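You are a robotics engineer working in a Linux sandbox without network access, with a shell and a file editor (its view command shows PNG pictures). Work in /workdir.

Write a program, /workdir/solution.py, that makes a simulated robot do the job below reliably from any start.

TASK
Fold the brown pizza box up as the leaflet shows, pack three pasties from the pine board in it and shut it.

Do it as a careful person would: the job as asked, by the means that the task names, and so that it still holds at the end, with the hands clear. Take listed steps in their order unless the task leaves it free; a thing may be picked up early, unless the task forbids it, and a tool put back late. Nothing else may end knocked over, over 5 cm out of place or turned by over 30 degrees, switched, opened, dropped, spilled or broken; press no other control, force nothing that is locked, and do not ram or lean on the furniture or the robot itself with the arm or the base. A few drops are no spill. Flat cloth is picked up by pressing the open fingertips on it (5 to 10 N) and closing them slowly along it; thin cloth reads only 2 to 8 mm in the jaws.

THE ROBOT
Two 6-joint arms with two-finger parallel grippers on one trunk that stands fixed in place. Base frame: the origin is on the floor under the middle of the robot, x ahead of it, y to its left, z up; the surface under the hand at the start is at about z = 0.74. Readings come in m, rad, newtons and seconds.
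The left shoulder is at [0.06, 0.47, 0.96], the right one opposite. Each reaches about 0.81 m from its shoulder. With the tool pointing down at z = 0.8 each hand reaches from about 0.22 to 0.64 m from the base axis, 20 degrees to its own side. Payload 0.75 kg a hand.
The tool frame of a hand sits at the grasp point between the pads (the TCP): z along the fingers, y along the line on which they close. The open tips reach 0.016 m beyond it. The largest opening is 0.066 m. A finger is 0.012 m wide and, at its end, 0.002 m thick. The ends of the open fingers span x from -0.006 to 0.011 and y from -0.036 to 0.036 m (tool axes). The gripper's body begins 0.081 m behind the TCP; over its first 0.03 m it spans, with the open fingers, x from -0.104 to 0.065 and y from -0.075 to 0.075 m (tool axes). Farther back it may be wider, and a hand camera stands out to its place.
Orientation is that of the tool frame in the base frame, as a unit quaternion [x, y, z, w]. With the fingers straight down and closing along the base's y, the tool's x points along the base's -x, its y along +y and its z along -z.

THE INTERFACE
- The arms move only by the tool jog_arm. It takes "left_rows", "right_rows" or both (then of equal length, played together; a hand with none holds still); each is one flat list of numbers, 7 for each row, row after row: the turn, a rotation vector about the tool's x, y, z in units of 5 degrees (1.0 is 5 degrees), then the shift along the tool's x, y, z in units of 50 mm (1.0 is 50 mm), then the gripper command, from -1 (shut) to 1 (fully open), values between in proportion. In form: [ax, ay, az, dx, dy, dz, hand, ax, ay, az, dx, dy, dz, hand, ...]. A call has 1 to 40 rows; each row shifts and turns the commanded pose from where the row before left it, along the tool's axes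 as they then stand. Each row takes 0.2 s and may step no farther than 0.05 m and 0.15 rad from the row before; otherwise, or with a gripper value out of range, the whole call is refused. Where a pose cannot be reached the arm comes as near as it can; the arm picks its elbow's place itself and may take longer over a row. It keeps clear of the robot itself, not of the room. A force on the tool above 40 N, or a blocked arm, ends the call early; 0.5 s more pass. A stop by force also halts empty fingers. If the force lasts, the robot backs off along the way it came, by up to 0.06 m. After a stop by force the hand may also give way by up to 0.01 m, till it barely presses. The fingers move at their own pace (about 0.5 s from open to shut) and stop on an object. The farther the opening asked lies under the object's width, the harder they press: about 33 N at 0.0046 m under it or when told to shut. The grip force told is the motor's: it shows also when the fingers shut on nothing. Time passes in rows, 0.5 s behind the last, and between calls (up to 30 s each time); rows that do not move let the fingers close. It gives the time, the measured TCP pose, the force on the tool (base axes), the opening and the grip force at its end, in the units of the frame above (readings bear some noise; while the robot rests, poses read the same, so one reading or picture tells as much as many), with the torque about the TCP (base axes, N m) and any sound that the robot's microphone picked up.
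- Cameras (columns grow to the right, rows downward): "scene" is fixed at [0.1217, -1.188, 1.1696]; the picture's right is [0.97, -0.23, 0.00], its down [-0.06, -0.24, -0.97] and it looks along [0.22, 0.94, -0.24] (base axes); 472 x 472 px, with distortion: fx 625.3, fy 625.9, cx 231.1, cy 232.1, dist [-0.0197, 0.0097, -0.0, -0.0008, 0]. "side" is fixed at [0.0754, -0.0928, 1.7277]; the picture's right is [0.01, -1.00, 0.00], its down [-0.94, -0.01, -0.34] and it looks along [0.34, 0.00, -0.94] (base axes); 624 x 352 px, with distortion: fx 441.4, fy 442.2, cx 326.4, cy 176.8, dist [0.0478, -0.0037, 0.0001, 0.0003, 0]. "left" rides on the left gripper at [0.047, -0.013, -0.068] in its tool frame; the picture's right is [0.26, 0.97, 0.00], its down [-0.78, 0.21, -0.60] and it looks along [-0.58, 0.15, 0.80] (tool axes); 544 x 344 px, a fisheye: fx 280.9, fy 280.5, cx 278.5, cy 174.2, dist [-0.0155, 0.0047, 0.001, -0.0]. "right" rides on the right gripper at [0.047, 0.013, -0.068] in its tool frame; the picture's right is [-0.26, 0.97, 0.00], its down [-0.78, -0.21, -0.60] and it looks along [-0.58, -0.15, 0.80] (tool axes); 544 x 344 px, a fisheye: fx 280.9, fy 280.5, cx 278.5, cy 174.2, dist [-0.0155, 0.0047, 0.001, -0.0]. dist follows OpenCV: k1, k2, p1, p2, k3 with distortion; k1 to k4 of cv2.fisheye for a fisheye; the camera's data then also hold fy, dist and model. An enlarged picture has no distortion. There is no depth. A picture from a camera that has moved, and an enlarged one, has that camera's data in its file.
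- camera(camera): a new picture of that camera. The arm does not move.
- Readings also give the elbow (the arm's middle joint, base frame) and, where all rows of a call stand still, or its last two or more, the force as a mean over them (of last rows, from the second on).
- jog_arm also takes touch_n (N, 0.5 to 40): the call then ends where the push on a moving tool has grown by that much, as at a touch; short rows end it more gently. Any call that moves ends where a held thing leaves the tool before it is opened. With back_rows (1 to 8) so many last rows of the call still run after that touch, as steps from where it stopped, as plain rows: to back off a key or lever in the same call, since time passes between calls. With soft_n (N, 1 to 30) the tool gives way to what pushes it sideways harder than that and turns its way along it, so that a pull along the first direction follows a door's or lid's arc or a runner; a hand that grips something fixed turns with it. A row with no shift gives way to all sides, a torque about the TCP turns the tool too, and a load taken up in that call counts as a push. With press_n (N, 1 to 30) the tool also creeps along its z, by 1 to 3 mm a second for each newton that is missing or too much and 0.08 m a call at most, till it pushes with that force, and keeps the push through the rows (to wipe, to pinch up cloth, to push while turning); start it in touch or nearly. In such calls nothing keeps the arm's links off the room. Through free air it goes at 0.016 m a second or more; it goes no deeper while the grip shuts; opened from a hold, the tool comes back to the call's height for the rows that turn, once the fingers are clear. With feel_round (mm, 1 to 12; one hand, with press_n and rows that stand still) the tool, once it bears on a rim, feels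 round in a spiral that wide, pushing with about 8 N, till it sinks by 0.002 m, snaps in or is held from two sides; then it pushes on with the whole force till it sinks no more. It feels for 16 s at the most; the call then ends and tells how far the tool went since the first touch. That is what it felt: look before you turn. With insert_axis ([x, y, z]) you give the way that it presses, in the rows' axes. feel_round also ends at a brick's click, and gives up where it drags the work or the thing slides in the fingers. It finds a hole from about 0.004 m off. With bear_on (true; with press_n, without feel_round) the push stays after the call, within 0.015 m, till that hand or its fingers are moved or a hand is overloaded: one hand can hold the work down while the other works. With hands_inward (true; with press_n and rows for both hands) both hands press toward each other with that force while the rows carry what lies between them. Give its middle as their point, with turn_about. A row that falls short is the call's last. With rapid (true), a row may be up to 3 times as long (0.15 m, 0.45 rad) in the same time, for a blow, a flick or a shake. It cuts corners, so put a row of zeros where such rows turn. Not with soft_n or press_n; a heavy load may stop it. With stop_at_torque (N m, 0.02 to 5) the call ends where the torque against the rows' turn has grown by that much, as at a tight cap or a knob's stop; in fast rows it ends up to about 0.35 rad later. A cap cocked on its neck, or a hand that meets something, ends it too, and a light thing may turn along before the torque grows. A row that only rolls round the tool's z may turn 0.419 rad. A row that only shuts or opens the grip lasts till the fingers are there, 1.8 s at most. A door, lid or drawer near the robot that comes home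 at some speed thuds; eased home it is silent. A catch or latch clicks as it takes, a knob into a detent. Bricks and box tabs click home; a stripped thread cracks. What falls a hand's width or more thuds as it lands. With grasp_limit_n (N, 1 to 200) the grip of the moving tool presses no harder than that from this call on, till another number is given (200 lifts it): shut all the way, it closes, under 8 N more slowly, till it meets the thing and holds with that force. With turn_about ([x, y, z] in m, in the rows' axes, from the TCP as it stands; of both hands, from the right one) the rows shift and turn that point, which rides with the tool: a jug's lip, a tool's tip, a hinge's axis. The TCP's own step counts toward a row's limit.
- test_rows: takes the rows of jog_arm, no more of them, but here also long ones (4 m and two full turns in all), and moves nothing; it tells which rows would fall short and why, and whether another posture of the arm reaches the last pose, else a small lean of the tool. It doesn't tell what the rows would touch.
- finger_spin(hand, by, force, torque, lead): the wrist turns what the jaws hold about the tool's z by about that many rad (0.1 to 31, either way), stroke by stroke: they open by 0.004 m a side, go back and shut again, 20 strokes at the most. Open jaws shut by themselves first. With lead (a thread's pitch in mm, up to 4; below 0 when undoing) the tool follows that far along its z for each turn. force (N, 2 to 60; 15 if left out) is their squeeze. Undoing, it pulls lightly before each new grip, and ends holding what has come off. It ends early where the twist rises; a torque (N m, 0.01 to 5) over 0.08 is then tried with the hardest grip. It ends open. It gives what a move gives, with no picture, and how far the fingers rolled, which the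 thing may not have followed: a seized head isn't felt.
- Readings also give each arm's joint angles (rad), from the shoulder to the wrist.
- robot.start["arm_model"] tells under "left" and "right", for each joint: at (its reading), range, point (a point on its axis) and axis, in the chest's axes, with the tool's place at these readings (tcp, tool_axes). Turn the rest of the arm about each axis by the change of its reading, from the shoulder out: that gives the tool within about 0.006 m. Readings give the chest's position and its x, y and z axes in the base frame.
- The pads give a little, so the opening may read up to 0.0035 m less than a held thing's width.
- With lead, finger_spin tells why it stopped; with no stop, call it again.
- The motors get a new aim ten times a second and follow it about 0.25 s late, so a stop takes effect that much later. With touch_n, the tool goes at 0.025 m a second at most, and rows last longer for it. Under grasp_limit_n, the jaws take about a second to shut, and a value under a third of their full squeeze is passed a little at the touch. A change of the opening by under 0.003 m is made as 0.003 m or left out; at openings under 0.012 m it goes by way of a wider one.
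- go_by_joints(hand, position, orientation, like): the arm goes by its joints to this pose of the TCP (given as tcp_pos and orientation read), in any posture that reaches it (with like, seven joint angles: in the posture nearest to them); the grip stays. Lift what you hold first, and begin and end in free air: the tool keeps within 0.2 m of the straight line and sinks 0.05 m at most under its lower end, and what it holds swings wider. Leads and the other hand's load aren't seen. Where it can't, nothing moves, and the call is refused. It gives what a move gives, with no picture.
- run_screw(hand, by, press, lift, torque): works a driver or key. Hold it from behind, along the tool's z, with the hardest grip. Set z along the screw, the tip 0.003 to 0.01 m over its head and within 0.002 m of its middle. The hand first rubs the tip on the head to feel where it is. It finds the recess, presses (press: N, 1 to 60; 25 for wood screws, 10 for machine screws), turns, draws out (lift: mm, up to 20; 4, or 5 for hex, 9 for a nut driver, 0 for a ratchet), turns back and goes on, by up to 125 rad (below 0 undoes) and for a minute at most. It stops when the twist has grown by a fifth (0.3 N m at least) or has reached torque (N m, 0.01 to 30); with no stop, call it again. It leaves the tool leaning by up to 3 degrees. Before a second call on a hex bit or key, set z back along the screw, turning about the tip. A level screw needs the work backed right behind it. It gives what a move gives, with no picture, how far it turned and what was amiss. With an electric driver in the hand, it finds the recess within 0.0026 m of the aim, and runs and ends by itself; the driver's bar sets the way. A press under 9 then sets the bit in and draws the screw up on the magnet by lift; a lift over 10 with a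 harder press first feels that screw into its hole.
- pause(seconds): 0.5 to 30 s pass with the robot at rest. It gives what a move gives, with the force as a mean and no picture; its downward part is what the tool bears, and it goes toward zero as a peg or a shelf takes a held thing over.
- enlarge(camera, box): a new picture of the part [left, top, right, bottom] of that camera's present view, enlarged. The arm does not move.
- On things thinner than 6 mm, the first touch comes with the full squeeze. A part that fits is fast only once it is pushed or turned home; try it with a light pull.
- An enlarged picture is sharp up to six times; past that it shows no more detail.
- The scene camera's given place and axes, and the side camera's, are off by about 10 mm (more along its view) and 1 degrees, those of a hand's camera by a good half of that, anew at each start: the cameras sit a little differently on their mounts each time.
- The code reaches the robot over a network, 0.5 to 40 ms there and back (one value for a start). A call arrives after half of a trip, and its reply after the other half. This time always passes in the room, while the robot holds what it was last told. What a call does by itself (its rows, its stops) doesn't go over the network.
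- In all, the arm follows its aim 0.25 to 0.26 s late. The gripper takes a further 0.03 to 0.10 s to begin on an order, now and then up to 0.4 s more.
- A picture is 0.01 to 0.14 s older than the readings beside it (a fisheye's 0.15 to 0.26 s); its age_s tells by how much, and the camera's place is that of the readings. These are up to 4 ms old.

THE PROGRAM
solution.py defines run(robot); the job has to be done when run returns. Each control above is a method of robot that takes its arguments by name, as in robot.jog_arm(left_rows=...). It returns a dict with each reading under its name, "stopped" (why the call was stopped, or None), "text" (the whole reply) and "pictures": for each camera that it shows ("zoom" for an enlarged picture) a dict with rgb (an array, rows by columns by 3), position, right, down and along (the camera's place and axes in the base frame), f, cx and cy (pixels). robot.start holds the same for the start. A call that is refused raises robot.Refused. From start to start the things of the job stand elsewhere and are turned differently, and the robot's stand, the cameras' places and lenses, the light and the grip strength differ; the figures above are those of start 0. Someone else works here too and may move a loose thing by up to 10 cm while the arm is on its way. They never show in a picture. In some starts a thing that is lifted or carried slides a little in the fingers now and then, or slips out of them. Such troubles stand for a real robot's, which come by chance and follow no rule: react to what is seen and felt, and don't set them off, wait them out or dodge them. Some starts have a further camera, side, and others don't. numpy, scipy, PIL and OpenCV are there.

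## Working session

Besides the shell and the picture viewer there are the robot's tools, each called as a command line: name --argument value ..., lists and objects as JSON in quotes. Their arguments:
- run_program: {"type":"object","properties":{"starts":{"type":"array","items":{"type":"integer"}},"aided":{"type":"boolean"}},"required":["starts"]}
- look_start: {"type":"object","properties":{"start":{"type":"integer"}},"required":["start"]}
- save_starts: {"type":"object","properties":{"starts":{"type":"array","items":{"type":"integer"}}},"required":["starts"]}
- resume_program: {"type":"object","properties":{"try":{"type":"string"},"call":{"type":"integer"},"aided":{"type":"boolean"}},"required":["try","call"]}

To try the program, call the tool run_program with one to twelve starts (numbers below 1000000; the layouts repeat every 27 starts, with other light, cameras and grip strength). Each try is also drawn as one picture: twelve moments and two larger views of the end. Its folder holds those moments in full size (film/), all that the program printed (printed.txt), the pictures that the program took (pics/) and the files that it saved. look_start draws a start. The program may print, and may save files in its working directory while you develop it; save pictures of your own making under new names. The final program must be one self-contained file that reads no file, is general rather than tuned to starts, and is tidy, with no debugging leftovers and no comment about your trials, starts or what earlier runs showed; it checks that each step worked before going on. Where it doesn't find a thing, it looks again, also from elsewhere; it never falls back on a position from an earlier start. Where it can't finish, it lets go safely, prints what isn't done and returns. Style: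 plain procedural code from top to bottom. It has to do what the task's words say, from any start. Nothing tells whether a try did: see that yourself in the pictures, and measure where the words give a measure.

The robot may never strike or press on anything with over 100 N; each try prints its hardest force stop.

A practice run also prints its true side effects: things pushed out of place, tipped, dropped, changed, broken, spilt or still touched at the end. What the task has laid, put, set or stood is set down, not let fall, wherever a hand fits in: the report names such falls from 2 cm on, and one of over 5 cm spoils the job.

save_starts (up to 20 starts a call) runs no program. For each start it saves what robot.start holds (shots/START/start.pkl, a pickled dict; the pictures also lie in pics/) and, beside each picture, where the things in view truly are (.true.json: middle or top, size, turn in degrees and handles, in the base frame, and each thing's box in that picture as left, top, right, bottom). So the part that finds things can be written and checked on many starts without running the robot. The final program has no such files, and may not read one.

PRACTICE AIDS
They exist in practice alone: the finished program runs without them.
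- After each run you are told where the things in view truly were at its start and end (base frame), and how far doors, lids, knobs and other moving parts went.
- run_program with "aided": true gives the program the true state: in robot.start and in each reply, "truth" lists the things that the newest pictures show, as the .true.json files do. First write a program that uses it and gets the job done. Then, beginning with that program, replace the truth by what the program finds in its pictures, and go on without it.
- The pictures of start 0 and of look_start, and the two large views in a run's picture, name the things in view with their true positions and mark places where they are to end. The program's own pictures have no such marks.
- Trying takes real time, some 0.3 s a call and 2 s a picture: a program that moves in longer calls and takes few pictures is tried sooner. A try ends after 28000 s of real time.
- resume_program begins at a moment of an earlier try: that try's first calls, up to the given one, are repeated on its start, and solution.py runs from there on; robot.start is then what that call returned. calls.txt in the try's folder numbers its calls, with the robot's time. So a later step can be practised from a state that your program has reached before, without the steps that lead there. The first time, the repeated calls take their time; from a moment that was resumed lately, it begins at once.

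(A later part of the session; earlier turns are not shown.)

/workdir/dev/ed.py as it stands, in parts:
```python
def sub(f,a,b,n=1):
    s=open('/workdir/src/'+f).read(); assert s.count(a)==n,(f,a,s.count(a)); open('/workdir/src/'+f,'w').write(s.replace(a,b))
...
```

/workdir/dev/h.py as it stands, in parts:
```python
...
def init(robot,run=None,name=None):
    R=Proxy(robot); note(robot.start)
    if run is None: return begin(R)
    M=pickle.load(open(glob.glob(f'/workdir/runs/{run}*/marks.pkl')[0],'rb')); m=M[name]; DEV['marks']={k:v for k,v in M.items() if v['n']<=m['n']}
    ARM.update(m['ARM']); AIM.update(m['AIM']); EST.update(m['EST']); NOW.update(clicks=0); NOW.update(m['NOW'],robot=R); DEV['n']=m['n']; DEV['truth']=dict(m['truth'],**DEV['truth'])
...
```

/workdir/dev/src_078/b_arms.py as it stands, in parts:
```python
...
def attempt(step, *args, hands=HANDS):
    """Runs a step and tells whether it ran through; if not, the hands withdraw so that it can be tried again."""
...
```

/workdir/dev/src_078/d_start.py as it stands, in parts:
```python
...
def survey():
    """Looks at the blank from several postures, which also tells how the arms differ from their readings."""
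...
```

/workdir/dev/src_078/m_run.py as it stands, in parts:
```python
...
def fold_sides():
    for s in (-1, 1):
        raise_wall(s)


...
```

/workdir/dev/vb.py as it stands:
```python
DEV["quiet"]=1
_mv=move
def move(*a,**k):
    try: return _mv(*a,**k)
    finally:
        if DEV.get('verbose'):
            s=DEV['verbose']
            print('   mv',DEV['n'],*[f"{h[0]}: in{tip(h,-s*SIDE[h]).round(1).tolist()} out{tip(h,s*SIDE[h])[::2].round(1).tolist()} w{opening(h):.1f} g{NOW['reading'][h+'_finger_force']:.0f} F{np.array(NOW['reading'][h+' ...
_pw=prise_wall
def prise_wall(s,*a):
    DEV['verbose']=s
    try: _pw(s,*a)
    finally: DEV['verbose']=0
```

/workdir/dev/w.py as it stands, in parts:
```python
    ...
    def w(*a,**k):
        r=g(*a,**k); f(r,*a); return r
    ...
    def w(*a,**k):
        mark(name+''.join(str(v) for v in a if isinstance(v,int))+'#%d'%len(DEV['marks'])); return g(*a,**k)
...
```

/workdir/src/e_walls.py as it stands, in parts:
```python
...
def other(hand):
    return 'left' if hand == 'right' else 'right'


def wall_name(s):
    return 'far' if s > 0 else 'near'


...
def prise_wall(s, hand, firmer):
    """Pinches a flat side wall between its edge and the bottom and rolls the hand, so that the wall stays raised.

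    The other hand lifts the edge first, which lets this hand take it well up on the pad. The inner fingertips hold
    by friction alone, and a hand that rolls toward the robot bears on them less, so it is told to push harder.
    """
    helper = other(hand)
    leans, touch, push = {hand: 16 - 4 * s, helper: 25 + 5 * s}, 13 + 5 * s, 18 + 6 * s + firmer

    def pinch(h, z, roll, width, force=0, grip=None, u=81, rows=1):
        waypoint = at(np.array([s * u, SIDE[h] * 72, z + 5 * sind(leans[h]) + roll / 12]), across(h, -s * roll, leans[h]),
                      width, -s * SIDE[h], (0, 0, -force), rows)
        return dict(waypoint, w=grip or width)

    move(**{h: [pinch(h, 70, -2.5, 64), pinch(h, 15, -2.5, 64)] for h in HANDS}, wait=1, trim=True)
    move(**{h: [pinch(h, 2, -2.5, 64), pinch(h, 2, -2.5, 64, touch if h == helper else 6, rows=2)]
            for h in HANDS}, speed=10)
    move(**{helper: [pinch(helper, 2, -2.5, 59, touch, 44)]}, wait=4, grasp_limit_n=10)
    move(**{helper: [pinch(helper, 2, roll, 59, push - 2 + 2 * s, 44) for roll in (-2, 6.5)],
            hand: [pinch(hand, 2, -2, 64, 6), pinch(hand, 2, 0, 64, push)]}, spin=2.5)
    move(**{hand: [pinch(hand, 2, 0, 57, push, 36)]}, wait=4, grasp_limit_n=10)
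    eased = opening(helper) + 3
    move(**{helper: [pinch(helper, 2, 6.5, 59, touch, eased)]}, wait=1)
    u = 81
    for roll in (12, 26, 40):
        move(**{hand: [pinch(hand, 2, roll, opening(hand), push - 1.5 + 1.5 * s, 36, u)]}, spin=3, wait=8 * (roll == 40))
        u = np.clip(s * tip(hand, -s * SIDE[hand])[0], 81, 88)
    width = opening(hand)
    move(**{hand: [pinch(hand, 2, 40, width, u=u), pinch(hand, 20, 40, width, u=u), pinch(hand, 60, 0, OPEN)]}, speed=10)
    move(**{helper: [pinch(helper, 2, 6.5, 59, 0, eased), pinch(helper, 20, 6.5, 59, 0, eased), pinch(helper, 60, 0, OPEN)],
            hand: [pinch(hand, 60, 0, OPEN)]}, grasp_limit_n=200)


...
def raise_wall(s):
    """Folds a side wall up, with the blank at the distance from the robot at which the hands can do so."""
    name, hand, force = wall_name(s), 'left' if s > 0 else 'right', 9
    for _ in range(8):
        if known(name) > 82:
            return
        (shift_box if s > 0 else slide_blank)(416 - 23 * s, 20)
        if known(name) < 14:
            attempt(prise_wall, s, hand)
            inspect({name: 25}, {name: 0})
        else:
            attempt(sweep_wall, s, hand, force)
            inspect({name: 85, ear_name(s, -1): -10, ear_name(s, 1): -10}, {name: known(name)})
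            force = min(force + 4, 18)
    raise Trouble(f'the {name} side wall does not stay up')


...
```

resume_program --try "079_start232" --call 65 --aided true

```text
start 232: the program ran to its end; ended at 120 s after 11 calls; force stops 0; side effects: none; picture: runs/081_start232/film.png
truly, at the start (base frame, m): brown pizza box middle [0.376, 0.008, 0.741], turned -22.0 degrees; pasty middle [0.373, -0.308, 0.764], turned -85.0 degrees; brown pizza box inside top [0.377, 0.01, 0.743], turned -22.0 degrees; pasty middle [0.533, -0.311, 0.764], turned -88.0 degrees; pasty middle [0.453, -0.31, 0.764], turned -96.0 degrees; brown pizza box left side middle [0.269, 0.052, 0.741], turned to 0.0 degrees (shut 90.0, open 0.0); brown pizza box left front ear middle [0.223, -0.062, 0.741], turned to -0.0 degrees (shut 90.0, open 0.0); brown pizza box front wall middle [0.331, -0.104, 0.741], turned to -0.0 degrees (shut 90.0, open 0.0); brown pizza box wall top middle [0.32, -0.129, 0.741], turned to -0.0 degrees (shut 90.0, open 0.0); brown pizza box inner wall middle [0.31, -0.154, 0.741], turned to 0.0 degrees (shut 90.0, open 0.0); brown pizza box left back ear middle [0.314, 0.163, 0.741], turned to 0.0 degrees (shut 90.0, open 0.0); brown pizza box back wall middle [0.421, 0.12, 0.741], turned to -0.0 degrees (shut 90.0, open 0.0); brown pizza box right side middle [0.483, -0.035, 0.741], turned to 0.0 degrees (shut 90.0, open 0.0); brown pizza box right front ear middle [0.437, -0.149, 0.741], turned to -0.0 degrees (shut 90.0, open 0.0); pine board middle [0.453, -0.31, 0.746], turned -91.0 degrees; brown pizza box right back ear middle [0.528, 0.076, 0.741], turned to 0.0 degrees (shut 90.0, open 0.0)
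truly, at the end (base frame, m): brown pizza box middle [0.383, 0.014, 0.741], turned 5.0 degrees; pasty middle [0.373, -0.308, 0.764], turned -85.0 degrees; brown pizza box inside top [0.383, 0.016, 0.743], turned 5.0 degrees; pasty middle [0.533, -0.311, 0.764], turned -88.0 degrees; pasty middle [0.453, -0.31, 0.764], turned -96.0 degrees; brown pizza box right front ear middle [0.507, -0.098, 0.75], turned to 0.1 degrees (shut 90.0, open 0.0); brown pizza box right back ear middle [0.487, 0.143, 0.75], turned to 0.1 degrees (shut 90.0, open 0.0); brown pizza box right side middle [0.497, 0.024, 0.75], turned to 19.5 degrees (shut 90.0, open 0.0); brown pizza box front wall middle [0.393, -0.106, 0.742], turned to 0.4 degrees (shut 90.0, open 0.0); brown pizza box wall top middle [0.396, -0.134, 0.742], turned to -0.0 degrees (shut 90.0, open 0.0); brown pizza box back wall middle [0.373, 0.134, 0.742], turned to 0.2 degrees (shut 90.0, open 0.0); brown pizza box inner wall middle [0.398, -0.16, 0.742], turned to -0.0 degrees (shut 90.0, open 0.0); brown pizza box right lid wing middle [0.469, 0.262, 0.742], turned to 0.3 degrees (shut 90.0, open 0.0); leaflet middle [0.732, 0.014, 0.873], turned -91.0 degrees; brown pizza box lid middle [0.363, 0.249, 0.742], turned to -0.3 degrees (shut 90.0, open 0.0); brown pizza box left front ear middle [0.296, -0.116, 0.765], turned to -8.1 degrees (shut 90.0, open 0.0)
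truly, parts that move: brown pizza box left side turns from 90 (shut) to 0 (open) degrees: 0 at the start, 0 to 84.9 on the way, 84.6 at the end; brown pizza box left front ear turns from 90 (shut) to 0 (open) degrees: -0 at the start, -8.1 to -0 on the way, -8.1 at the end; brown pizza box front wall turns from 90 (shut) to 0 (open) degrees: -0 at the start, -0 to 0.4 on the way, 0.4 at the end; brown pizza box wall top turns from 90 (shut) to 0 (open) degrees: -0 at the start, -0 to -0 on the way, -0 at the end; brown pizza box inner wall turns from 90 (shut) to 0 (open) degrees: 0 at the start, 0 to 0 on the way, -0 at the end; brown pizza box left back ear turns from 90 (shut) to 0 (open) degrees: 0 at the start, -8.2 to 0 on the way, -8.2 at the end; brown pizza box back wall turns from 90 (shut) to 0 (open) degrees: -0 at the start, -0 to 0.4 on the way, 0.2 at the end; brown pizza box right side turns from 90 (shut) to 0 (open) degrees: 0 at the start, 0 to 45.1 on the way, 19.5 at the end
```

```bash
cd /workdir && cut -c1-230 $(ls -d runs/* | tail -1)/log.txt
```

```text
[prise_wall10#5: call 65, 100 s]
   mv 66 l: in[77.1, 71.1, 10.3] out[143.0, 7.3] w66.0 g0 F[2, -2, 2] r: in[76.1, -75.0, 16.9] out[141.9, 13.0] w65.9 g0 F[-8, -5, 2] 0.3 box 392,19,0
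   mv 67 l: in[78.7, 71.5, 4.2] out[143.3, 1.2] w64.7 g0 F[2, -3, 11] r: in[83.8, -72.6, 3.9] out[149.8, 1.7] w66.0 g0 F[-1, 0, 23] 0.3 box 392,19,0
   mv 68 l: in[78.5, 71.6, 4.2] out[143.3, 1.3] w64.8 g0 F[1, -1, 14] r: in[85.0, -72.8, 4.2] out[139.1, 2.9] w54.1 g8 F[7, 7, 10] 1.3 box 392,19,0
   mv 69 l: in[77.8, 71.0, 3.7] out[143.2, 3.8] w65.4 g0 F[9, -8, 16] r: in[84.6, -73.2, 4.2] out[137.0, 10.7] w52.8 g10 F[12, 11, 16] 10.6 box 392,19,0
   mv 70 l: in[77.8, 71.1, 3.7] out[138.3, 4.1] w60.5 g10 F[8, -8, 15] r: in[85.9, -74.0, 4.3] out[136.5, 11.1] w51.1 g9 F[10, 10, 14] 11.0 box 392,19,0
   mv 71 l: in[77.7, 71.2, 3.5] out[138.2, 4.0] w60.5 g10 F[8, -8, 14] r: in[84.2, -75.1, 4.2] out[137.2, 10.8] w53.5 g0 F[-1, -2, 12] 11.1 box 391,19,0
   mv 72 l: in[75.0, 71.9, 3.9] out[133.5, 14.9] w59.5 g8 F[10, -10, 14] r: in[83.4, -74.7, 4.3] out[136.4, 10.9] w53.4 g0 F[-2, -1, 13] 24.3 box 390,19,1
   mv 73 l: in[76.9, 75.1, 4.7] out[121.3, 24.4] w48.5 g5 F[9, -9, 12] r: in[82.2, -73.4, 4.1] out[135.4, 10.7] w53.6 g0 F[-2, 0, 14] 35.9 box 385,16,3
   mv 74 l: in[77.2, 75.5, 5.4] out[112.9, 32.4] w44.8 g9 F[8, -7, 14] r: in[81.9, -73.3, 4.1] out[135.1, 10.7] w53.6 g0 F[-1, 0, 12] 45.1 box 384,14,5
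   mv 75 l: in[83.5, 70.8, 63.6] out[149.5, 63.9] w66.0 g0 F[-8, 7, 1] r: in[81.7, -73.3, 4.1] out[135.1, 10.7] w53.8 g0 F[-2, -1, 14] 19.5 box 383,14,5
   mv 76 l: in[83.2, 70.2, 64.1] out[149.2, 64.2] w66.0 g0 F[-8, 6, 0] r: in[86.9, -67.4, 64.5] out[152.6, 65.2] w65.7 g0 F[-9, -6, 0] 19.5 box 383,14,5
[end: call 76, 120 s]
```

```bash
cd /workdir && python - <<'E'
exec(open('dev/ed.py').read())
sub('e_walls.py',"""    helper = other(hand)
    leans, touch, push = {hand: 16 - 4 * s, helper: 25 + 5 * s}, 13 + 5 * s, 18 + 6 * s + firmer
""","""    helper = other(hand)
    leans = {hand: 16 - 4 * s, helper: 25 + 5 * s}
    touch, closing, rolling, squeeze = (18, 24, 24, 10) if s > 0 else (8, 12, 9, 13)
    closing, rolling = closing + firmer, rolling + firmer
""")
sub('e_walls.py','59, push - 2 + 2 * s, 44)','59, rolling, 44)')
sub('e_walls.py','pinch(hand, 2, 0, 64, push)]','pinch(hand, 2, 0, 64, closing)]')
sub('e_walls.py','57, push, 36)]}, wait=4, grasp_limit_n=10)','57, closing, 36)]}, wait=4, grasp_limit_n=squeeze)')
sub('e_walls.py','push - 1.5 + 1.5 * s, 36, u)','rolling, 36, u)')
sub('e_walls.py','''    name, hand, force = wall_name(s), 'left' if s > 0 else 'right', 9
    for _ in range(8):''','''    name, hand, force = wall_name(s), 'left' if s > 0 else 'right', 9
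    for tries in range(8):''')
sub('e_walls.py','attempt(prise_wall, s, hand)','attempt(prise_wall, s, hand, 2.5 * (tries % 3))')
E
sed -n '/^def prise_wall/,/^def sweep_wall/p' src/e_walls.py
cat > solution.py <<'E'
exec(open('/workdir/dev/h.py').read()); exec(open('/workdir/dev/w.py').read()); exec(open('/workdir/dev/vb.py').read())
@guarded
def run(robot):
    init(robot); survey(); fold_sides()
E
```

```text
def prise_wall(s, hand, firmer):
    """Pinches a flat side wall between its edge and the bottom and rolls the hand, so that the wall stays raised.

    The other hand lifts the edge first, which lets this hand take it well up on the pad. The inner fingertips hold
    by friction alone, and a hand that rolls toward the robot bears on them less, so it is told to push harder.
    """
    helper = other(hand)
    leans = {hand: 16 - 4 * s, helper: 25 + 5 * s}
    touch, closing, rolling, squeeze = (18, 24, 24, 10) if s > 0 else (8, 12, 9, 13)
    closing, rolling = closing + firmer, rolling + firmer

    def pinch(h, z, roll, width, force=0, grip=None, u=81, rows=1):
        waypoint = at(np.array([s * u, SIDE[h] * 72, z + 5 * sind(leans[h]) + roll / 12]), across(h, -s * roll, leans[h]),
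                      width, -s * SIDE[h], (0, 0, -force), rows)
        return dict(waypoint, w=grip or width)

    move(**{h: [pinch(h, 70, -2.5, 64), pinch(h, 15, -2.5, 64)] for h in HANDS}, wait=1, trim=True)
    move(**{h: [pinch(h, 2, -2.5, 64), pinch(h, 2, -2.5, 64, touch if h == helper else 6, rows=2)]
            for h in HANDS}, speed=10)
    move(**{helper: [pinch(helper, 2, -2.5, 59, touch, 44)]}, wait=4, grasp_limit_n=10)
    move(**{helper: [pinch(helper, 2, roll, 59, rolling, 44) for roll in (-2, 6.5)],
            hand: [pinch(hand, 2, -2, 64, 6), pinch(hand, 2, 0, 64, closing)]}, spin=2.5)
    move(**{hand: [pinch(hand, 2, 0, 57, closing, 36)]}, wait=4, grasp_limit_n=squeeze)
    eased = opening(helper) + 3
    move(**{helper: [pinch(helper, 2, 6.5, 59, touch, eased)]}, wait=1)
    u = 81
    for roll in (12, 26, 40):
        move(**{hand: [pinch(hand, 2, roll, opening(hand), rolling, 36, u)]}, spin=3, wait=8 * (roll == 40))
        u = np.clip(s * tip(hand, -s * SIDE[hand])[0], 81, 88)
    width = opening(hand)
    move(**{hand: [pinch(hand, 2, 40, width, u=u), pinch(hand, 20, 40, width, u=u), pinch(hand, 60, 0, OPEN)]}, speed=10)
    move(**{helper: [pinch(helper, 2, 6.5, 59, 0, eased), pinch(helper, 20, 6.5, 59, 0, eased), pinch(helper, 60, 0, OPEN)],
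            hand: [pinch(hand, 60, 0, OPEN)]}, grasp_limit_n=200)


def sweep_wall(s, hand, force):
```

run_program --starts '[232,7,15,14,5,127,301,302]' --aided true

```text
start 232: the program ran to its end; ended at 162 s after 100 calls; force stops 1, the hardest at 40 N; side effects: none; picture: runs/082_start232/film.png
truly, at the start (base frame, m): brown pizza box middle [0.376, 0.008, 0.741], turned -22.0 degrees; pasty middle [0.373, -0.308, 0.764], turned -85.0 degrees; brown pizza box inside top [0.377, 0.01, 0.743], turned -22.0 degrees; pasty middle [0.533, -0.311, 0.764], turned -88.0 degrees; pasty middle [0.453, -0.31, 0.764], turned -96.0 degrees; brown pizza box left side middle [0.269, 0.052, 0.741], turned to 0.0 degrees (shut 90.0, open 0.0); brown pizza box left front ear middle [0.223, -0.062, 0.741], turned to -0.0 degrees (shut 90.0, open 0.0); brown pizza box front wall middle [0.331, -0.104, 0.741], turned to -0.0 degrees (shut 90.0, open 0.0); brown pizza box wall top middle [0.32, -0.129, 0.741], turned to -0.0 degrees (shut 90.0, open 0.0); brown pizza box inner wall middle [0.31, -0.154, 0.741], turned to 0.0 degrees (shut 90.0, open 0.0); brown pizza box left back ear middle [0.314, 0.163, 0.741], turned to 0.0 degrees (shut 90.0, open 0.0); brown pizza box back wall middle [0.421, 0.12, 0.741], turned to -0.0 degrees (shut 90.0, open 0.0); brown pizza box right side middle [0.483, -0.035, 0.741], turned to 0.0 degrees (shut 90.0, open 0.0); brown pizza box right front ear middle [0.437, -0.149, 0.741], turned to -0.0 degrees (shut 90.0, open 0.0); pine board middle [0.453, -0.31, 0.746], turned -91.0 degrees; brown pizza box right back ear middle [0.528, 0.076, 0.741], turned to 0.0 degrees (shut 90.0, open 0.0)
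truly, at the end (base frame, m): brown pizza box middle [0.387, 0.02, 0.741], turned 4.0 degrees; pasty middle [0.373, -0.308, 0.764], turned -85.0 degrees; brown pizza box inside top [0.387, 0.022, 0.743], turned 4.0 degrees; pasty middle [0.533, -0.311, 0.764], turned -88.0 degrees; pasty middle [0.453, -0.31, 0.764], turned -96.0 degrees; brown pizza box left front ear middle [0.3, -0.108, 0.765], turned to -1.7 degrees (shut 90.0, open 0.0); brown pizza box left back ear middle [0.283, 0.134, 0.765], turned to -5.0 degrees (shut 90.0, open 0.0); brown pizza box inner wall middle [0.398, -0.154, 0.742], turned to 0.4 degrees (shut 90.0, open 0.0); brown pizza box wall top middle [0.396, -0.128, 0.742], turned to -0.3 degrees (shut 90.0, open 0.0); brown pizza box back wall middle [0.379, 0.141, 0.741], turned to 0.0 degrees (shut 90.0, open 0.0); brown pizza box front wall middle [0.394, -0.1, 0.742], turned to 0.1 degrees (shut 90.0, open 0.0); brown pizza box lid middle [0.372, 0.256, 0.741], turned to -0.0 degrees (shut 90.0, open 0.0); brown pizza box right back ear middle [0.474, 0.146, 0.765], turned to -1.0 degrees (shut 90.0, open 0.0); brown pizza box left lid wing middle [0.266, 0.253, 0.742], turned to 0.4 degrees (shut 90.0, open 0.0); brown pizza box right front ear middle [0.489, -0.096, 0.765], turned to -1.1 degrees (shut 90.0, open 0.0); brown pizza box right lid wing middle [0.477, 0.266, 0.742], turned to 0.4 degrees (shut 90.0, open 0.0)
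truly, parts that move: brown pizza box left side turns from 90 (shut) to 0 (open) degrees: 0 at the start, 0 to 142.6 on the way, 83.9 at the end; brown pizza box left front ear turns from 90 (shut) to 0 (open) degrees: -0 at the start, -16.6 to 0.1 on the way, -1.7 at the end; brown pizza box front wall turns from 90 (shut) to 0 (open) degrees: -0 at the start, -0 to 0.6 on the way, 0.1 at the end; brown pizza box wall top turns from 90 (shut) to 0 (open) degrees: -0 at the start, -0.3 to -0 on the way, -0.3 at the end; brown pizza box inner wall turns from 90 (shut) to 0 (open) degrees: 0 at the start, -0.2 to 0.5 on the way, 0.4 at the end; brown pizza box left back ear turns from 90 (shut) to 0 (open) degrees: 0 at the start, -17.9 to 0.8 on the way, -5 at the end; brown pizza box back wall turns from 90 (shut) to 0 (open) degrees: -0 at the start, -0 to 0.3 on the way, 0 at the end; brown pizza box right side turns from 90 (shut) to 0 (open) degrees: 0 at the start, 0 to 139.4 on the way, 82.3 at the end

start 7: the program ran to its end; ended at 164 s after 97 calls; force stops 0; side effects: none; picture: runs/082_start7/film.png
truly, at the start (base frame, m): brown pizza box middle [0.361, 0.013, 0.741], turned -22.0 degrees; pasty middle [0.44, -0.384, 0.764], turned -108.0 degrees; brown pizza box inside top [0.362, 0.015, 0.743], turned -22.0 degrees; pasty middle [0.365, -0.354, 0.764], turned -116.0 degrees; pasty middle [0.291, -0.325, 0.764], turned -105.0 degrees; pine board middle [0.365, -0.354, 0.746], turned -111.0 degrees; brown pizza box left side middle [0.254, 0.056, 0.741], turned to 0.0 degrees (shut 90.0, open 0.0); brown pizza box left front ear middle [0.209, -0.058, 0.741], turned to -0.0 degrees (shut 90.0, open 0.0); brown pizza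 box front wall middle [0.317, -0.099, 0.741], turned to -0.0 degrees (shut 90.0, open 0.0); brown pizza box wall top middle [0.307, -0.124, 0.741], turned to -0.0 degrees (shut 90.0, open 0.0); brown pizza box inner wall middle [0.297, -0.149, 0.741], turned to 0.0 degrees (shut 90.0, open 0.0); brown pizza box left back ear middle [0.298, 0.168, 0.741], turned to 0.0 degrees (shut 90.0, open 0.0); brown pizza box back wall middle [0.406, 0.126, 0.741], turned to -0.0 degrees (shut 90.0, open 0.0); brown pizza box right front ear middle [0.423, -0.143, 0.741], turned to -0.0 degrees (shut 90.0, open 0.0); brown pizza box right side middle [0.469, -0.029, 0.741], turned to 0.0 degrees (shut 90.0, open 0.0); brown pizza box right back ear middle [0.513, 0.083, 0.741], turned to 0.0 degrees (shut 90.0, open 0.0)
truly, at the end (base frame, m): brown pizza box middle [0.391, 0.022, 0.741], turned 1.0 degrees; pasty middle [0.44, -0.384, 0.764], turned -108.0 degrees; brown pizza box inside top [0.391, 0.023, 0.743], turned 1.0 degrees; pasty middle [0.365, -0.354, 0.764], turned -116.0 degrees; pasty middle [0.291, -0.325, 0.764], turned -105.0 degrees; brown pizza box left front ear middle [0.294, -0.102, 0.765], turned to -13.7 degrees (shut 90.0, open 0.0); brown pizza box left back ear middle [0.289, 0.139, 0.765], turned to -13.9 degrees (shut 90.0, open 0.0); brown pizza box inner wall middle [0.395, -0.153, 0.742], turned to 0.1 degrees (shut 90.0, open 0.0); brown pizza box wall top middle [0.394, -0.126, 0.742], turned to -0.1 degrees (shut 90.0, open 0.0); brown pizza box back wall middle [0.388, 0.142, 0.742], turned to 0.1 degrees (shut 90.0, open 0.0); brown pizza box front wall middle [0.394, -0.099, 0.742], turned to 0.1 degrees (shut 90.0, open 0.0); brown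 pizza box lid middle [0.385, 0.258, 0.742], turned to -0.1 degrees (shut 90.0, open 0.0); brown pizza box left lid wing middle [0.279, 0.259, 0.742], turned to 0.3 degrees (shut 90.0, open 0.0); brown pizza box right back ear middle [0.483, 0.144, 0.765], turned to -1.1 degrees (shut 90.0, open 0.0); brown pizza box right front ear middle [0.489, -0.098, 0.765], turned to -1.1 degrees (shut 90.0, open 0.0); brown pizza box right lid wing middle [0.491, 0.264, 0.742], turned to 0.3 degrees (shut 90.0, open 0.0)
truly, parts that move: brown pizza box left side turns from 90 (shut) to 0 (open) degrees: 0 at the start, 0 to 147.2 on the way, 87 at the end; brown pizza box left front ear turns from 90 (shut) to 0 (open) degrees: -0 at the start, -29.6 to -0 on the way, -13.7 at the end; brown pizza box front wall turns from 90 (shut) to 0 (open) degrees: -0 at the start, -0 to 0.3 on the way, 0.1 at the end; brown pizza box wall top turns from 90 (shut) to 0 (open) degrees: -0 at the start, -0.1 to -0 on the way, -0.1 at the end; brown pizza box inner wall turns from 90 (shut) to 0 (open) degrees: 0 at the start, -0.1 to 0.1 on the way, 0.1 at the end; brown pizza box left back ear turns from 90 (shut) to 0 (open) degrees: 0 at the start, -29.9 to 0.5 on the way, -13.9 at the end; brown pizza box back wall turns from 90 (shut) to 0 (open) degrees: -0 at the start, -0.2 to 0.3 on the way, 0.1 at the end; brown pizza box right front ear turns from 90 (shut) to 0 (open) degrees: -0 at the start, -12.6 to 0.2 on the way, -1.1 at the end

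start 15: the program ran to its end; ended at 152 s after 89 calls; force stops 0; side effects: none; picture: runs/082_start15/film.png
truly, at the start (base frame, m): brown pizza box middle [0.402, -0.012, 0.741], turned 30.0 degrees; pasty middle [0.457, -0.312, 0.764], turned -74.0 degrees; brown pizza box inside top [0.401, -0.01, 0.743], turned 30.0 degrees; pasty middle [0.301, -0.349, 0.764], turned -71.0 degrees; pasty middle [0.379, -0.331, 0.764], turned -82.0 degrees; pine board middle [0.379, -0.331, 0.746], turned -77.0 degrees; brown pizza box left back ear middle [0.242, 0.035, 0.741], turned to 0.0 degrees (shut 90.0, open 0.0); brown pizza box left side middle [0.302, -0.069, 0.741], turned to 0.0 degrees (shut 90.0, open 0.0); brown pizza box back wall middle [0.342, 0.093, 0.741], turned to -0.0 degrees (shut 90.0, open 0.0); brown pizza box left front ear middle [0.363, -0.176, 0.741], turned to -0.0 degrees (shut 90.0, open 0.0); brown pizza box left lid wing middle [0.191, 0.143, 0.741], turned to 0.0 degrees (shut 90.0, open 0.0); brown pizza box lid middle [0.285, 0.193, 0.741], turned to 0.0 degrees (shut 90.0, open 0.0); brown pizza box inner wall middle [0.489, -0.164, 0.741], turned to 0.0 degrees (shut 90.0, open 0.0); brown pizza box front wall middle [0.462, -0.117, 0.741], turned to -0.0 degrees (shut 90.0, open 0.0); brown pizza box wall top middle [0.476, -0.141, 0.741], turned to -0.0 degrees (shut 90.0, open 0.0); brown pizza box right back ear middle [0.442, 0.15, 0.741], turned to 0.0 degrees (shut 90.0, open 0.0)
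truly, at the end (base frame, m): brown pizza box middle [0.382, 0.024, 0.741], turned 4.0 degrees; pasty middle [0.457, -0.312, 0.764], turned -74.0 degrees; brown pizza box inside top [0.382, 0.026, 0.743], turned 4.0 degrees; pasty middle [0.301, -0.349, 0.764], turned -71.0 degrees; pasty middle [0.379, -0.331, 0.764], turned -82.0 degrees; brown pizza box left front ear middle [0.294, -0.105, 0.765], turned to -8.7 degrees (shut 90.0, open 0.0); brown pizza box inner wall middle [0.395, -0.15, 0.742], turned to 0.0 degrees (shut 90.0, open 0.0); brown pizza box left back ear middle [0.276, 0.136, 0.765], turned to -8.8 degrees (shut 90.0, open 0.0); brown pizza box wall top middle [0.393, -0.124, 0.742], turned to -0.0 degrees (shut 90.0, open 0.0); brown pizza box back wall middle [0.373, 0.145, 0.741], turned to -0.0 degrees (shut 90.0, open 0.0); brown pizza box front wall middle [0.391, -0.096, 0.742], turned to 0.1 degrees (shut 90.0, open 0.0); brown pizza box lid middle [0.364, 0.26, 0.741], turned to 0.0 degrees (shut 90.0, open 0.0); brown pizza box right back ear middle [0.468, 0.151, 0.765], turned to -1.1 degrees (shut 90.0, open 0.0); brown pizza box left lid wing middle [0.259, 0.255, 0.742], turned to 0.4 degrees (shut 90.0, open 0.0); brown pizza box right front ear middle [0.486, -0.091, 0.765], turned to -1.1 degrees (shut 90.0, open 0.0); brown pizza box right lid wing middle [0.47, 0.271, 0.742], turned to 0.4 degrees (shut 90.0, open 0.0)
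truly, parts that move: brown pizza box left back ear turns from 90 (shut) to 0 (open) degrees: 0 at the start, -22 to 1 on the way, -8.8 at the end; brown pizza box left side turns from 90 (shut) to 0 (open) degrees: 0 at the start, 0 to 144.1 on the way, 84.9 at the end; brown pizza box back wall turns from 90 (shut) to 0 (open) degrees: -0 at the start, -0.1 to 0.2 on the way, -0 at the end; brown pizza box left front ear turns from 90 (shut) to 0 (open) degrees: -0 at the start, -22 to -0 on the way, -8.7 at the end; brown pizza box left lid wing turns from 90 (shut) to 0 (open) degrees: 0 at the start, 0 to 0.5 on the way, 0.4 at the end; brown pizza box lid turns from 90 (shut) to 0 (open) degrees: 0 at the start, -0.2 to 0.1 on the way, 0 at the end; brown pizza box inner wall turns from 90 (shut) to 0 (open) degrees: 0 at the start, 0 to 0 on the way, 0 at the end; brown pizza box front wall turns from 90 (shut) to 0 (open) degrees: -0 at the start, -0 to 0.1 on the way, 0.1 at the end

start 14: the program ran to its end; ended at 186 s after 111 calls; force stops 0; side effects: none; picture: runs/082_start14/film.png
truly, at the start (base frame, m): brown pizza box middle [0.333, -0.034, 0.741], turned 9.0 degrees; pasty middle [0.434, -0.317, 0.764], turned -95.0 degrees; brown pizza box inside top [0.333, -0.032, 0.743], turned 9.0 degrees; pasty middle [0.514, -0.316, 0.764], turned -87.0 degrees; pasty middle [0.354, -0.317, 0.764], turned -84.0 degrees; brown pizza box back wall middle [0.315, 0.085, 0.741], turned to -0.0 degrees (shut 90.0, open 0.0); brown pizza box right side middle [0.448, -0.016, 0.741], turned to 0.0 degrees (shut 90.0, open 0.0); brown pizza box right back ear middle [0.429, 0.103, 0.741], turned to 0.0 degrees (shut 90.0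, open 0.0); pine board middle [0.434, -0.317, 0.746], turned -90.0 degrees; brown pizza box left side middle [0.219, -0.052, 0.741], turned to 0.0 degrees (shut 90.0, open 0.0); brown pizza box left back ear middle [0.201, 0.067, 0.741], turned to 0.0 degrees (shut 90.0, open 0.0); brown pizza box front wall middle [0.352, -0.153, 0.741], turned to -0.0 degrees (shut 90.0, open 0.0); brown pizza box lid middle [0.297, 0.2, 0.741], turned to 0.0 degrees (shut 90.0, open 0.0); brown pizza box right front ear middle [0.466, -0.137, 0.741], turned to -0.0 degrees (shut 90.0, open 0.0); brown pizza box wall top middle [0.356, -0.18, 0.741], turned to -0.0 degrees (shut 90.0, open 0.0); brown pizza box right lid wing middle [0.401, 0.219, 0.741], turned to 0.0 degrees (shut 90.0, open 0.0)
truly, at the end (base frame, m): brown pizza box middle [0.391, 0.021, 0.741], turned 0.0 degrees; pasty middle [0.434, -0.317, 0.764], turned -95.0 degrees; brown pizza box inside top [0.391, 0.022, 0.743], turned 0.0 degrees; pasty middle [0.514, -0.316, 0.764], turned -87.0 degrees; pasty middle [0.354, -0.317, 0.764], turned -84.0 degrees; brown pizza box left front ear middle [0.284, -0.097, 0.765], turned to -29.7 degrees (shut 90.0, open 0.0); brown pizza box inner wall middle [0.39, -0.154, 0.742], turned to -0.0 degrees (shut 90.0, open 0.0); brown pizza box wall top middle [0.39, -0.127, 0.742], turned to -0.0 degrees (shut 90.0, open 0.0); brown pizza box left back ear middle [0.286, 0.138, 0.765], turned to -31.6 degrees (shut 90.0, open 0.0); brown pizza box front wall middle [0.39, -0.1, 0.742], turned to 0.1 degrees (shut 90.0, open 0.0); brown pizza box back wall middle [0.392, 0.141, 0.742], turned to 0.0 degrees (shut 90.0, open 0.0); brown pizza box lid middle [0.393, 0.257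, 0.741], turned to -0.0 degrees (shut 90.0, open 0.0); brown pizza box left lid wing middle [0.287, 0.261, 0.742], turned to 0.4 degrees (shut 90.0, open 0.0); brown pizza box right front ear middle [0.486, -0.102, 0.765], turned to -3.9 degrees (shut 90.0, open 0.0); brown pizza box right back ear middle [0.488, 0.14, 0.765], turned to -3.8 degrees (shut 90.0, open 0.0); brown pizza box left side middle [0.299, 0.021, 0.766], turned to 88.7 degrees (shut 90.0, open 0.0)
truly, parts that move: brown pizza box back wall turns from 90 (shut) to 0 (open) degrees: -0 at the start, -0.2 to 0.3 on the way, 0 at the end; brown pizza box right side turns from 90 (shut) to 0 (open) degrees: 0 at the start, 0 to 141.9 on the way, 83.9 at the end; brown pizza box right back ear turns from 90 (shut) to 0 (open) degrees: 0 at the start, -16 to 0.1 on the way, -3.8 at the end; brown pizza box left side turns from 90 (shut) to 0 (open) degrees: 0 at the start, 0 to 155 on the way, 88.7 at the end; brown pizza box left back ear turns from 90 (shut) to 0 (open) degrees: 0 at the start, -59.8 to 0.1 on the way, -31.6 at the end; brown pizza box front wall turns from 90 (shut) to 0 (open) degrees: -0 at the start, -0 to 0.1 on the way, 0.1 at the end; brown pizza box lid turns from 90 (shut) to 0 (open) degrees: 0 at the start, -0.3 to 0.1 on the way, -0 at the end; brown pizza box right front ear turns from 90 (shut) to 0 (open) degrees: -0 at the start, -16 to 0.1 on the way, -3.9 at the end

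start 5: the program ran to its end; ended at 157 s after 91 calls; force stops 0; side effects: none; picture: runs/082_start5/film.png
truly, at the start (base frame, m): brown pizza box middle [0.423, 0.028, 0.741], turned 24.0 degrees; pasty middle [0.372, -0.309, 0.764], turned -108.0 degrees; brown pizza box inside top [0.422, 0.03, 0.743], turned 24.0 degrees; pasty middle [0.445, -0.341, 0.764], turned -119.0 degrees; pasty middle [0.519, -0.373, 0.764], turned -111.0 degrees; pine board middle [0.445, -0.341, 0.746], turned -114.0 degrees; brown pizza box left front ear middle [0.366, -0.13, 0.741], turned to -0.0 degrees (shut 90.0, open 0.0); brown pizza box inner wall middle [0.493, -0.132, 0.741], turned to 0.0 degrees (shut 90.0, open 0.0); brown pizza box wall top middle [0.482, -0.107, 0.741], turned to -0.0 degrees (shut 90.0, open 0.0); brown pizza box left side middle [0.317, -0.018, 0.741], turned to 0.0 degrees (shut 90.0, open 0.0); brown pizza box front wall middle [0.471, -0.082, 0.741], turned to -0.0 degrees (shut 90.0, open 0.0); brown pizza box left back ear middle [0.269, 0.092, 0.741], turned to 0.0 degrees (shut 90.0, open 0.0); brown pizza box back wall middle [0.374, 0.139, 0.741], turned to -0.0 degrees (shut 90.0, open 0.0); brown pizza box left lid wing middle [0.23, 0.206, 0.741], turned to 0.0 degrees (shut 90.0, open 0.0); brown pizza box right front ear middle [0.577, -0.038, 0.741], turned to -0.0 degrees (shut 90.0, open 0.0); brown pizza box lid middle [0.328, 0.245, 0.741], turned to 0.0 degrees (shut 90.0, open 0.0)
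truly, at the end (base frame, m): brown pizza box middle [0.392, 0.016, 0.741], turned 1.0 degrees; pasty middle [0.372, -0.309, 0.764], turned -108.0 degrees; brown pizza box inside top [0.392, 0.018, 0.743], turned 1.0 degrees; pasty middle [0.445, -0.341, 0.764], turned -119.0 degrees; pasty middle [0.519, -0.373, 0.764], turned -111.0 degrees; brown pizza box left front ear middle [0.296, -0.108, 0.765], turned to -9.0 degrees (shut 90.0, open 0.0); brown pizza box left back ear middle [0.291, 0.134, 0.765], turned to -10.6 degrees (shut 90.0, open 0.0); brown pizza box inner wall middle [0.395, -0.159, 0.742], turned to 0.7 degrees (shut 90.0, open 0.0); brown pizza box wall top middle [0.394, -0.132, 0.742], turned to -0.1 degrees (shut 90.0, open 0.0); brown pizza box back wall middle [0.389, 0.137, 0.742], turned to 0.0 degrees (shut 90.0, open 0.0); brown pizza box front wall middle [0.394, -0.105, 0.742], turned to 0.0 degrees (shut 90.0, open 0.0); brown pizza box lid middle [0.387, 0.252, 0.742], turned to -0.1 degrees (shut 90.0, open 0.0); brown pizza box right back ear middle [0.484, 0.138, 0.765], turned to -1.6 degrees (shut 90.0, open 0.0); brown pizza box left lid wing middle [0.281, 0.254, 0.742], turned to 0.6 degrees (shut 90.0, open 0.0); brown pizza box right front ear middle [0.489, -0.104, 0.765], turned to -1.7 degrees (shut 90.0, open 0.0); brown pizza box right lid wing middle [0.493, 0.258, 0.742], turned to 0.4 degrees (shut 90.0, open 0.0)
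truly, parts that move: brown pizza box left front ear turns from 90 (shut) to 0 (open) degrees: -0 at the start, -23.9 to -0 on the way, -9 at the end; brown pizza box inner wall turns from 90 (shut) to 0 (open) degrees: 0 at the start, 0 to 0.8 on the way, 0.7 at the end; brown pizza box wall top turns from 90 (shut) to 0 (open) degrees: -0 at the start, -0.1 to -0 on the way, -0.1 at the end; brown pizza box left side turns from 90 (shut) to 0 (open) degrees: 0 at the start, 0 to 145.3 on the way, 85.6 at the end; brown pizza box front wall turns from 90 (shut) to 0 (open) degrees: -0 at the start, -0 to 0.1 on the way, 0 at the end; brown pizza box left back ear turns from 90 (shut) to 0 (open) degrees: 0 at the start, -25.4 to 0.1 on the way, -10.6 at the end; brown pizza box back wall turns from 90 (shut) to 0 (open) degrees: -0 at the start, -0 to 0.4 on the way, 0 at the end; brown pizza box left lid wing turns from 90 (shut) to 0 (open) degrees: 0 at the start, 0 to 0.6 on the way, 0.6 at the end

start 127: the program ran to its end; ended at 154 s after 91 calls; force stops 0; side effects: none; picture: runs/082_start127/film.png
truly, at the start (base frame, m): brown pizza box middle [0.432, 0.007, 0.741], turned -12.0 degrees; pasty middle [0.449, -0.332, 0.764], turned -86.0 degrees; brown pizza box inside top [0.432, 0.009, 0.743], turned -12.0 degrees; pasty middle [0.37, -0.345, 0.764], turned -75.0 degrees; pasty middle [0.528, -0.319, 0.764], turned -78.0 degrees; brown pizza box left side middle [0.319, 0.032, 0.741], turned to 0.0 degrees (shut 90.0, open 0.0); brown pizza box left front ear middle [0.293, -0.088, 0.741], turned to -0.0 degrees (shut 90.0, open 0.0); brown pizza box front wall middle [0.407, -0.111, 0.741], turned to -0.0 degrees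 (shut 90.0, open 0.0); brown pizza box left back ear middle [0.345, 0.149, 0.741], turned to 0.0 degrees (shut 90.0, open 0.0); brown pizza box wall top middle [0.401, -0.137, 0.741], turned to -0.0 degrees (shut 90.0, open 0.0); brown pizza box inner wall middle [0.395, -0.164, 0.741], turned to 0.0 degrees (shut 90.0, open 0.0); brown pizza box back wall middle [0.458, 0.125, 0.741], turned to -0.0 degrees (shut 90.0, open 0.0); pine board middle [0.449, -0.332, 0.746], turned -81.0 degrees; brown pizza box right side middle [0.545, -0.017, 0.741], turned to 0.0 degrees (shut 90.0, open 0.0); brown pizza box right front ear middle [0.519, -0.137, 0.741], turned to -0.0 degrees (shut 90.0, open 0.0); brown pizza box left lid wing middle [0.379, 0.264, 0.741], turned to 0.0 degrees (shut 90.0, open 0.0)
truly, at the end (base frame, m): brown pizza box middle [0.387, 0.023, 0.741], turned 1.0 degrees; pasty middle [0.449, -0.332, 0.764], turned -86.0 degrees; brown pizza box inside top [0.386, 0.025, 0.743], turned 1.0 degrees; pasty middle [0.37, -0.345, 0.764], turned -75.0 degrees; pasty middle [0.528, -0.319, 0.764], turned -78.0 degrees; brown pizza box left front ear middle [0.289, -0.1, 0.765], turned to -12.6 degrees (shut 90.0, open 0.0); brown pizza box left back ear middle [0.286, 0.142, 0.765], turned to -12.6 degrees (shut 90.0, open 0.0); brown pizza box inner wall middle [0.389, -0.152, 0.742], turned to -0.0 degrees (shut 90.0, open 0.0); brown pizza box wall top middle [0.389, -0.125, 0.742], turned to -0.0 degrees (shut 90.0, open 0.0); brown pizza box front wall middle [0.388, -0.097, 0.742], turned to 0.1 degrees (shut 90.0, open 0.0); brown pizza box back wall middle [0.385, 0.144, 0.742], turned to 0.0 degrees (shut 90.0, open 0.0); brown pizza box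 lid middle [0.383, 0.26, 0.742], turned to -0.1 degrees (shut 90.0, open 0.0); brown pizza box left lid wing middle [0.277, 0.261, 0.742], turned to 0.3 degrees (shut 90.0, open 0.0); brown pizza box right front ear middle [0.483, -0.098, 0.765], turned to -1.0 degrees (shut 90.0, open 0.0); brown pizza box right back ear middle [0.48, 0.145, 0.765], turned to -1.0 degrees (shut 90.0, open 0.0); brown pizza box left side middle [0.294, 0.022, 0.766], turned to 86.6 degrees (shut 90.0, open 0.0)
truly, parts that move: brown pizza box left side turns from 90 (shut) to 0 (open) degrees: 0 at the start, 0 to 146.6 on the way, 86.6 at the end; brown pizza box left front ear turns from 90 (shut) to 0 (open) degrees: -0 at the start, -27.9 to -0 on the way, -12.6 at the end; brown pizza box front wall turns from 90 (shut) to 0 (open) degrees: -0 at the start, -0 to 0.1 on the way, 0.1 at the end; brown pizza box left back ear turns from 90 (shut) to 0 (open) degrees: 0 at the start, -27.9 to 0.6 on the way, -12.6 at the end; brown pizza box wall top turns from 90 (shut) to 0 (open) degrees: -0 at the start, -0 to -0 on the way, -0 at the end; brown pizza box inner wall turns from 90 (shut) to 0 (open) degrees: 0 at the start, 0 to 0 on the way, -0 at the end; brown pizza box back wall turns from 90 (shut) to 0 (open) degrees: -0 at the start, -0.2 to 0.3 on the way, 0 at the end; brown pizza box right side turns from 90 (shut) to 0 (open) degrees: 0 at the start, 0 to 140 on the way, 82.7 at the end

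start 301: the program ran to its end; ended at 162 s after 97 calls; force stops 0; side effects: none; picture: runs/082_start301/film.png
truly, at the start (base frame, m): brown pizza box middle [0.423, 0.022, 0.741], turned 19.0 degrees; pasty middle [0.529, -0.318, 0.764], turned -93.0 degrees; brown pizza box inside top [0.422, 0.024, 0.743], turned 19.0 degrees; pasty middle [0.45, -0.309, 0.764], turned -101.0 degrees; pasty middle [0.37, -0.301, 0.764], turned -90.0 degrees; brown pizza box left side middle [0.314, -0.016, 0.741], turned to 0.0 degrees (shut 90.0, open 0.0); brown pizza box left back ear middle [0.274, 0.098, 0.741], turned to 0.0 degrees (shut 90.0, open 0.0); brown pizza box back wall middle [0.383, 0.136, 0.741], turned to -0.0 degrees (shut 90.0, open 0.0); brown pizza box left front ear middle [0.354, -0.131, 0.741], turned to -0.0 degrees (shut 90.0, open 0.0); pine board middle [0.45, -0.309, 0.746], turned -96.0 degrees; brown pizza box front wall middle [0.463, -0.092, 0.741], turned to -0.0 degrees (shut 90.0, open 0.0); brown pizza box wall top middle [0.472, -0.118, 0.741], turned to -0.0 degrees (shut 90.0, open 0.0); brown pizza box right side middle [0.532, 0.06, 0.741], turned to 0.0 degrees (shut 90.0, open 0.0); brown pizza box inner wall middle [0.48, -0.143, 0.741], turned to 0.0 degrees (shut 90.0, open 0.0); brown pizza box right back ear middle [0.492, 0.174, 0.741], turned to 0.0 degrees (shut 90.0, open 0.0); brown pizza box left lid wing middle [0.244, 0.213, 0.741], turned to 0.0 degrees (shut 90.0, open 0.0)
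truly, at the end (base frame, m): brown pizza box middle [0.389, 0.016, 0.741], turned 0.0 degrees; pasty middle [0.529, -0.318, 0.764], turned -93.0 degrees; brown pizza box inside top [0.389, 0.017, 0.743], turned 0.0 degrees; pasty middle [0.45, -0.309, 0.764], turned -101.0 degrees; pasty middle [0.37, -0.301, 0.764], turned -90.0 degrees; brown pizza box left front ear middle [0.29, -0.106, 0.765], turned to -11.0 degrees (shut 90.0, open 0.0); brown pizza box left back ear middle [0.29, 0.135, 0.765], turned to -11.4 degrees (shut 90.0, open 0.0); brown pizza box inner wall middle [0.388, -0.16, 0.742], turned to 0.0 degrees (shut 90.0, open 0.0); brown pizza box wall top middle [0.389, -0.133, 0.742], turned to 0.0 degrees (shut 90.0, open 0.0); brown pizza box back wall middle [0.389, 0.136, 0.742], turned to 0.0 degrees (shut 90.0, open 0.0); brown pizza box front wall middle [0.389, -0.105, 0.742], turned to 0.0 degrees (shut 90.0, open 0.0); brown pizza box lid middle [0.389, 0.252, 0.742], turned to -0.1 degrees (shut 90.0, open 0.0); brown pizza box left lid wing middle [0.283, 0.255, 0.742], turned to 0.5 degrees (shut 90.0, open 0.0); brown pizza box right back ear middle [0.484, 0.136, 0.765], turned to -1.0 degrees (shut 90.0, open 0.0); brown pizza box right front ear middle [0.483, -0.107, 0.765], turned to -1.0 degrees (shut 90.0, open 0.0); brown pizza box right lid wing middle [0.495, 0.255, 0.742], turned to 0.3 degrees (shut 90.0, open 0.0)
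truly, parts that move: brown pizza box left side turns from 90 (shut) to 0 (open) degrees: 0 at the start, 0 to 145.5 on the way, 85.9 at the end; brown pizza box left back ear turns from 90 (shut) to 0 (open) degrees: 0 at the start, -26 to 1 on the way, -11.4 at the end; brown pizza box back wall turns from 90 (shut) to 0 (open) degrees: -0 at the start, -0 to 0.4 on the way, 0 at the end; brown pizza box left front ear turns from 90 (shut) to 0 (open) degrees: -0 at the start, -25.9 to -0 on the way, -11 at the end; brown pizza box front wall turns from 90 (shut) to 0 (open) degrees: -0 at the start, -0 to 0.3 on the way, 0 at the end; brown pizza box wall top turns from 90 (shut) to 0 (open) degrees: -0 at the start, -0 to -0 on the way, 0 at the end; brown pizza box right side turns from 90 (shut) to 0 (open) degrees: 0 at the start, 0 to 141.5 on the way, 83.6 at the end; brown pizza box inner wall turns from 90 (shut) to 0 (open) degrees: 0 at the start, 0 to 0 on the way, 0 at the end

start 302: the program ran to its end; ended at 180 s after 107 calls; force stops 1, the hardest at 40 N; side effects: none; picture: runs/082_start302/film.png
truly, at the start (base frame, m): brown pizza box middle [0.423, 0.028, 0.741], turned 24.0 degrees; pasty middle [0.372, -0.309, 0.764], turned -108.0 degrees; brown pizza box inside top [0.422, 0.03, 0.743], turned 24.0 degrees; pasty middle [0.445, -0.341, 0.764], turned -119.0 degrees; pasty middle [0.519, -0.373, 0.764], turned -111.0 degrees; brown pizza box left side middle [0.317, -0.018, 0.741], turned to 0.0 degrees (shut 90.0, open 0.0); brown pizza box left back ear middle [0.269, 0.092, 0.741], turned to 0.0 degrees (shut 90.0, open 0.0); brown pizza box back wall middle [0.374, 0.139, 0.741], turned to -0.0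 degrees (shut 90.0, open 0.0); brown pizza box left front ear middle [0.366, -0.13, 0.741], turned to -0.0 degrees (shut 90.0, open 0.0); brown pizza box front wall middle [0.471, -0.082, 0.741], turned to -0.0 degrees (shut 90.0, open 0.0); brown pizza box right side middle [0.529, 0.075, 0.741], turned to 0.0 degrees (shut 90.0, open 0.0); brown pizza box right back ear middle [0.48, 0.185, 0.741], turned to 0.0 degrees (shut 90.0, open 0.0); brown pizza box wall top middle [0.482, -0.107, 0.741], turned to -0.0 degrees (shut 90.0, open 0.0); pine board middle [0.445, -0.341, 0.746], turned -114.0 degrees; brown pizza box left lid wing middle [0.23, 0.206, 0.741], turned to 0.0 degrees (shut 90.0, open 0.0); brown pizza box lid middle [0.328, 0.245, 0.741], turned to 0.0 degrees (shut 90.0, open 0.0)
truly, at the end (base frame, m): brown pizza box middle [0.388, 0.017, 0.741], turned 3.0 degrees; pasty middle [0.372, -0.309, 0.764], turned -108.0 degrees; brown pizza box inside top [0.388, 0.018, 0.743], turned 3.0 degrees; pasty middle [0.445, -0.341, 0.764], turned -119.0 degrees; pasty middle [0.519, -0.373, 0.764], turned -111.0 degrees; brown pizza box left front ear middle [0.296, -0.11, 0.765], turned to -11.0 degrees (shut 90.0, open 0.0); brown pizza box left back ear middle [0.282, 0.131, 0.765], turned to -14.1 degrees (shut 90.0, open 0.0); brown pizza box back wall middle [0.381, 0.137, 0.742], turned to 0.1 degrees (shut 90.0, open 0.0); brown pizza box inner wall middle [0.397, -0.158, 0.742], turned to 0.7 degrees (shut 90.0, open 0.0); brown pizza box wall top middle [0.395, -0.131, 0.742], turned to 0.1 degrees (shut 90.0, open 0.0); brown pizza box front wall middle [0.394, -0.104, 0.742], turned to 0.0 degrees (shut 90.0, open 0.0); brown pizza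 box lid middle [0.375, 0.252, 0.742], turned to -0.1 degrees (shut 90.0, open 0.0); brown pizza box right back ear middle [0.476, 0.142, 0.765], turned to -1.1 degrees (shut 90.0, open 0.0); brown pizza box left lid wing middle [0.269, 0.25, 0.742], turned to 0.5 degrees (shut 90.0, open 0.0); brown pizza box right front ear middle [0.489, -0.101, 0.765], turned to -1.0 degrees (shut 90.0, open 0.0); brown pizza box right lid wing middle [0.481, 0.261, 0.742], turned to 0.4 degrees (shut 90.0, open 0.0)
truly, parts that move: brown pizza box left side turns from 90 (shut) to 0 (open) degrees: 0 at the start, 0 to 147.6 on the way, 87 at the end; brown pizza box left back ear turns from 90 (shut) to 0 (open) degrees: 0 at the start, -31.4 to 1.1 on the way, -14.1 at the end; brown pizza box back wall turns from 90 (shut) to 0 (open) degrees: -0 at the start, -0.7 to 0.2 on the way, 0.1 at the end; brown pizza box left front ear turns from 90 (shut) to 0 (open) degrees: -0 at the start, -27.8 to 1.4 on the way, -11 at the end; brown pizza box front wall turns from 90 (shut) to 0 (open) degrees: -0 at the start, -0 to 0.4 on the way, 0 at the end; brown pizza box right side turns from 90 (shut) to 0 (open) degrees: 0 at the start, 0 to 139.9 on the way, 82.6 at the end; brown pizza box right back ear turns from 90 (shut) to 0 (open) degrees: 0 at the start, -11.1 to 0.8 on the way, -1.1 at the end; brown pizza box wall top turns from 90 (shut) to 0 (open) degrees: -0 at the start, -0 to 0.1 on the way, 0.1 at the end
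```

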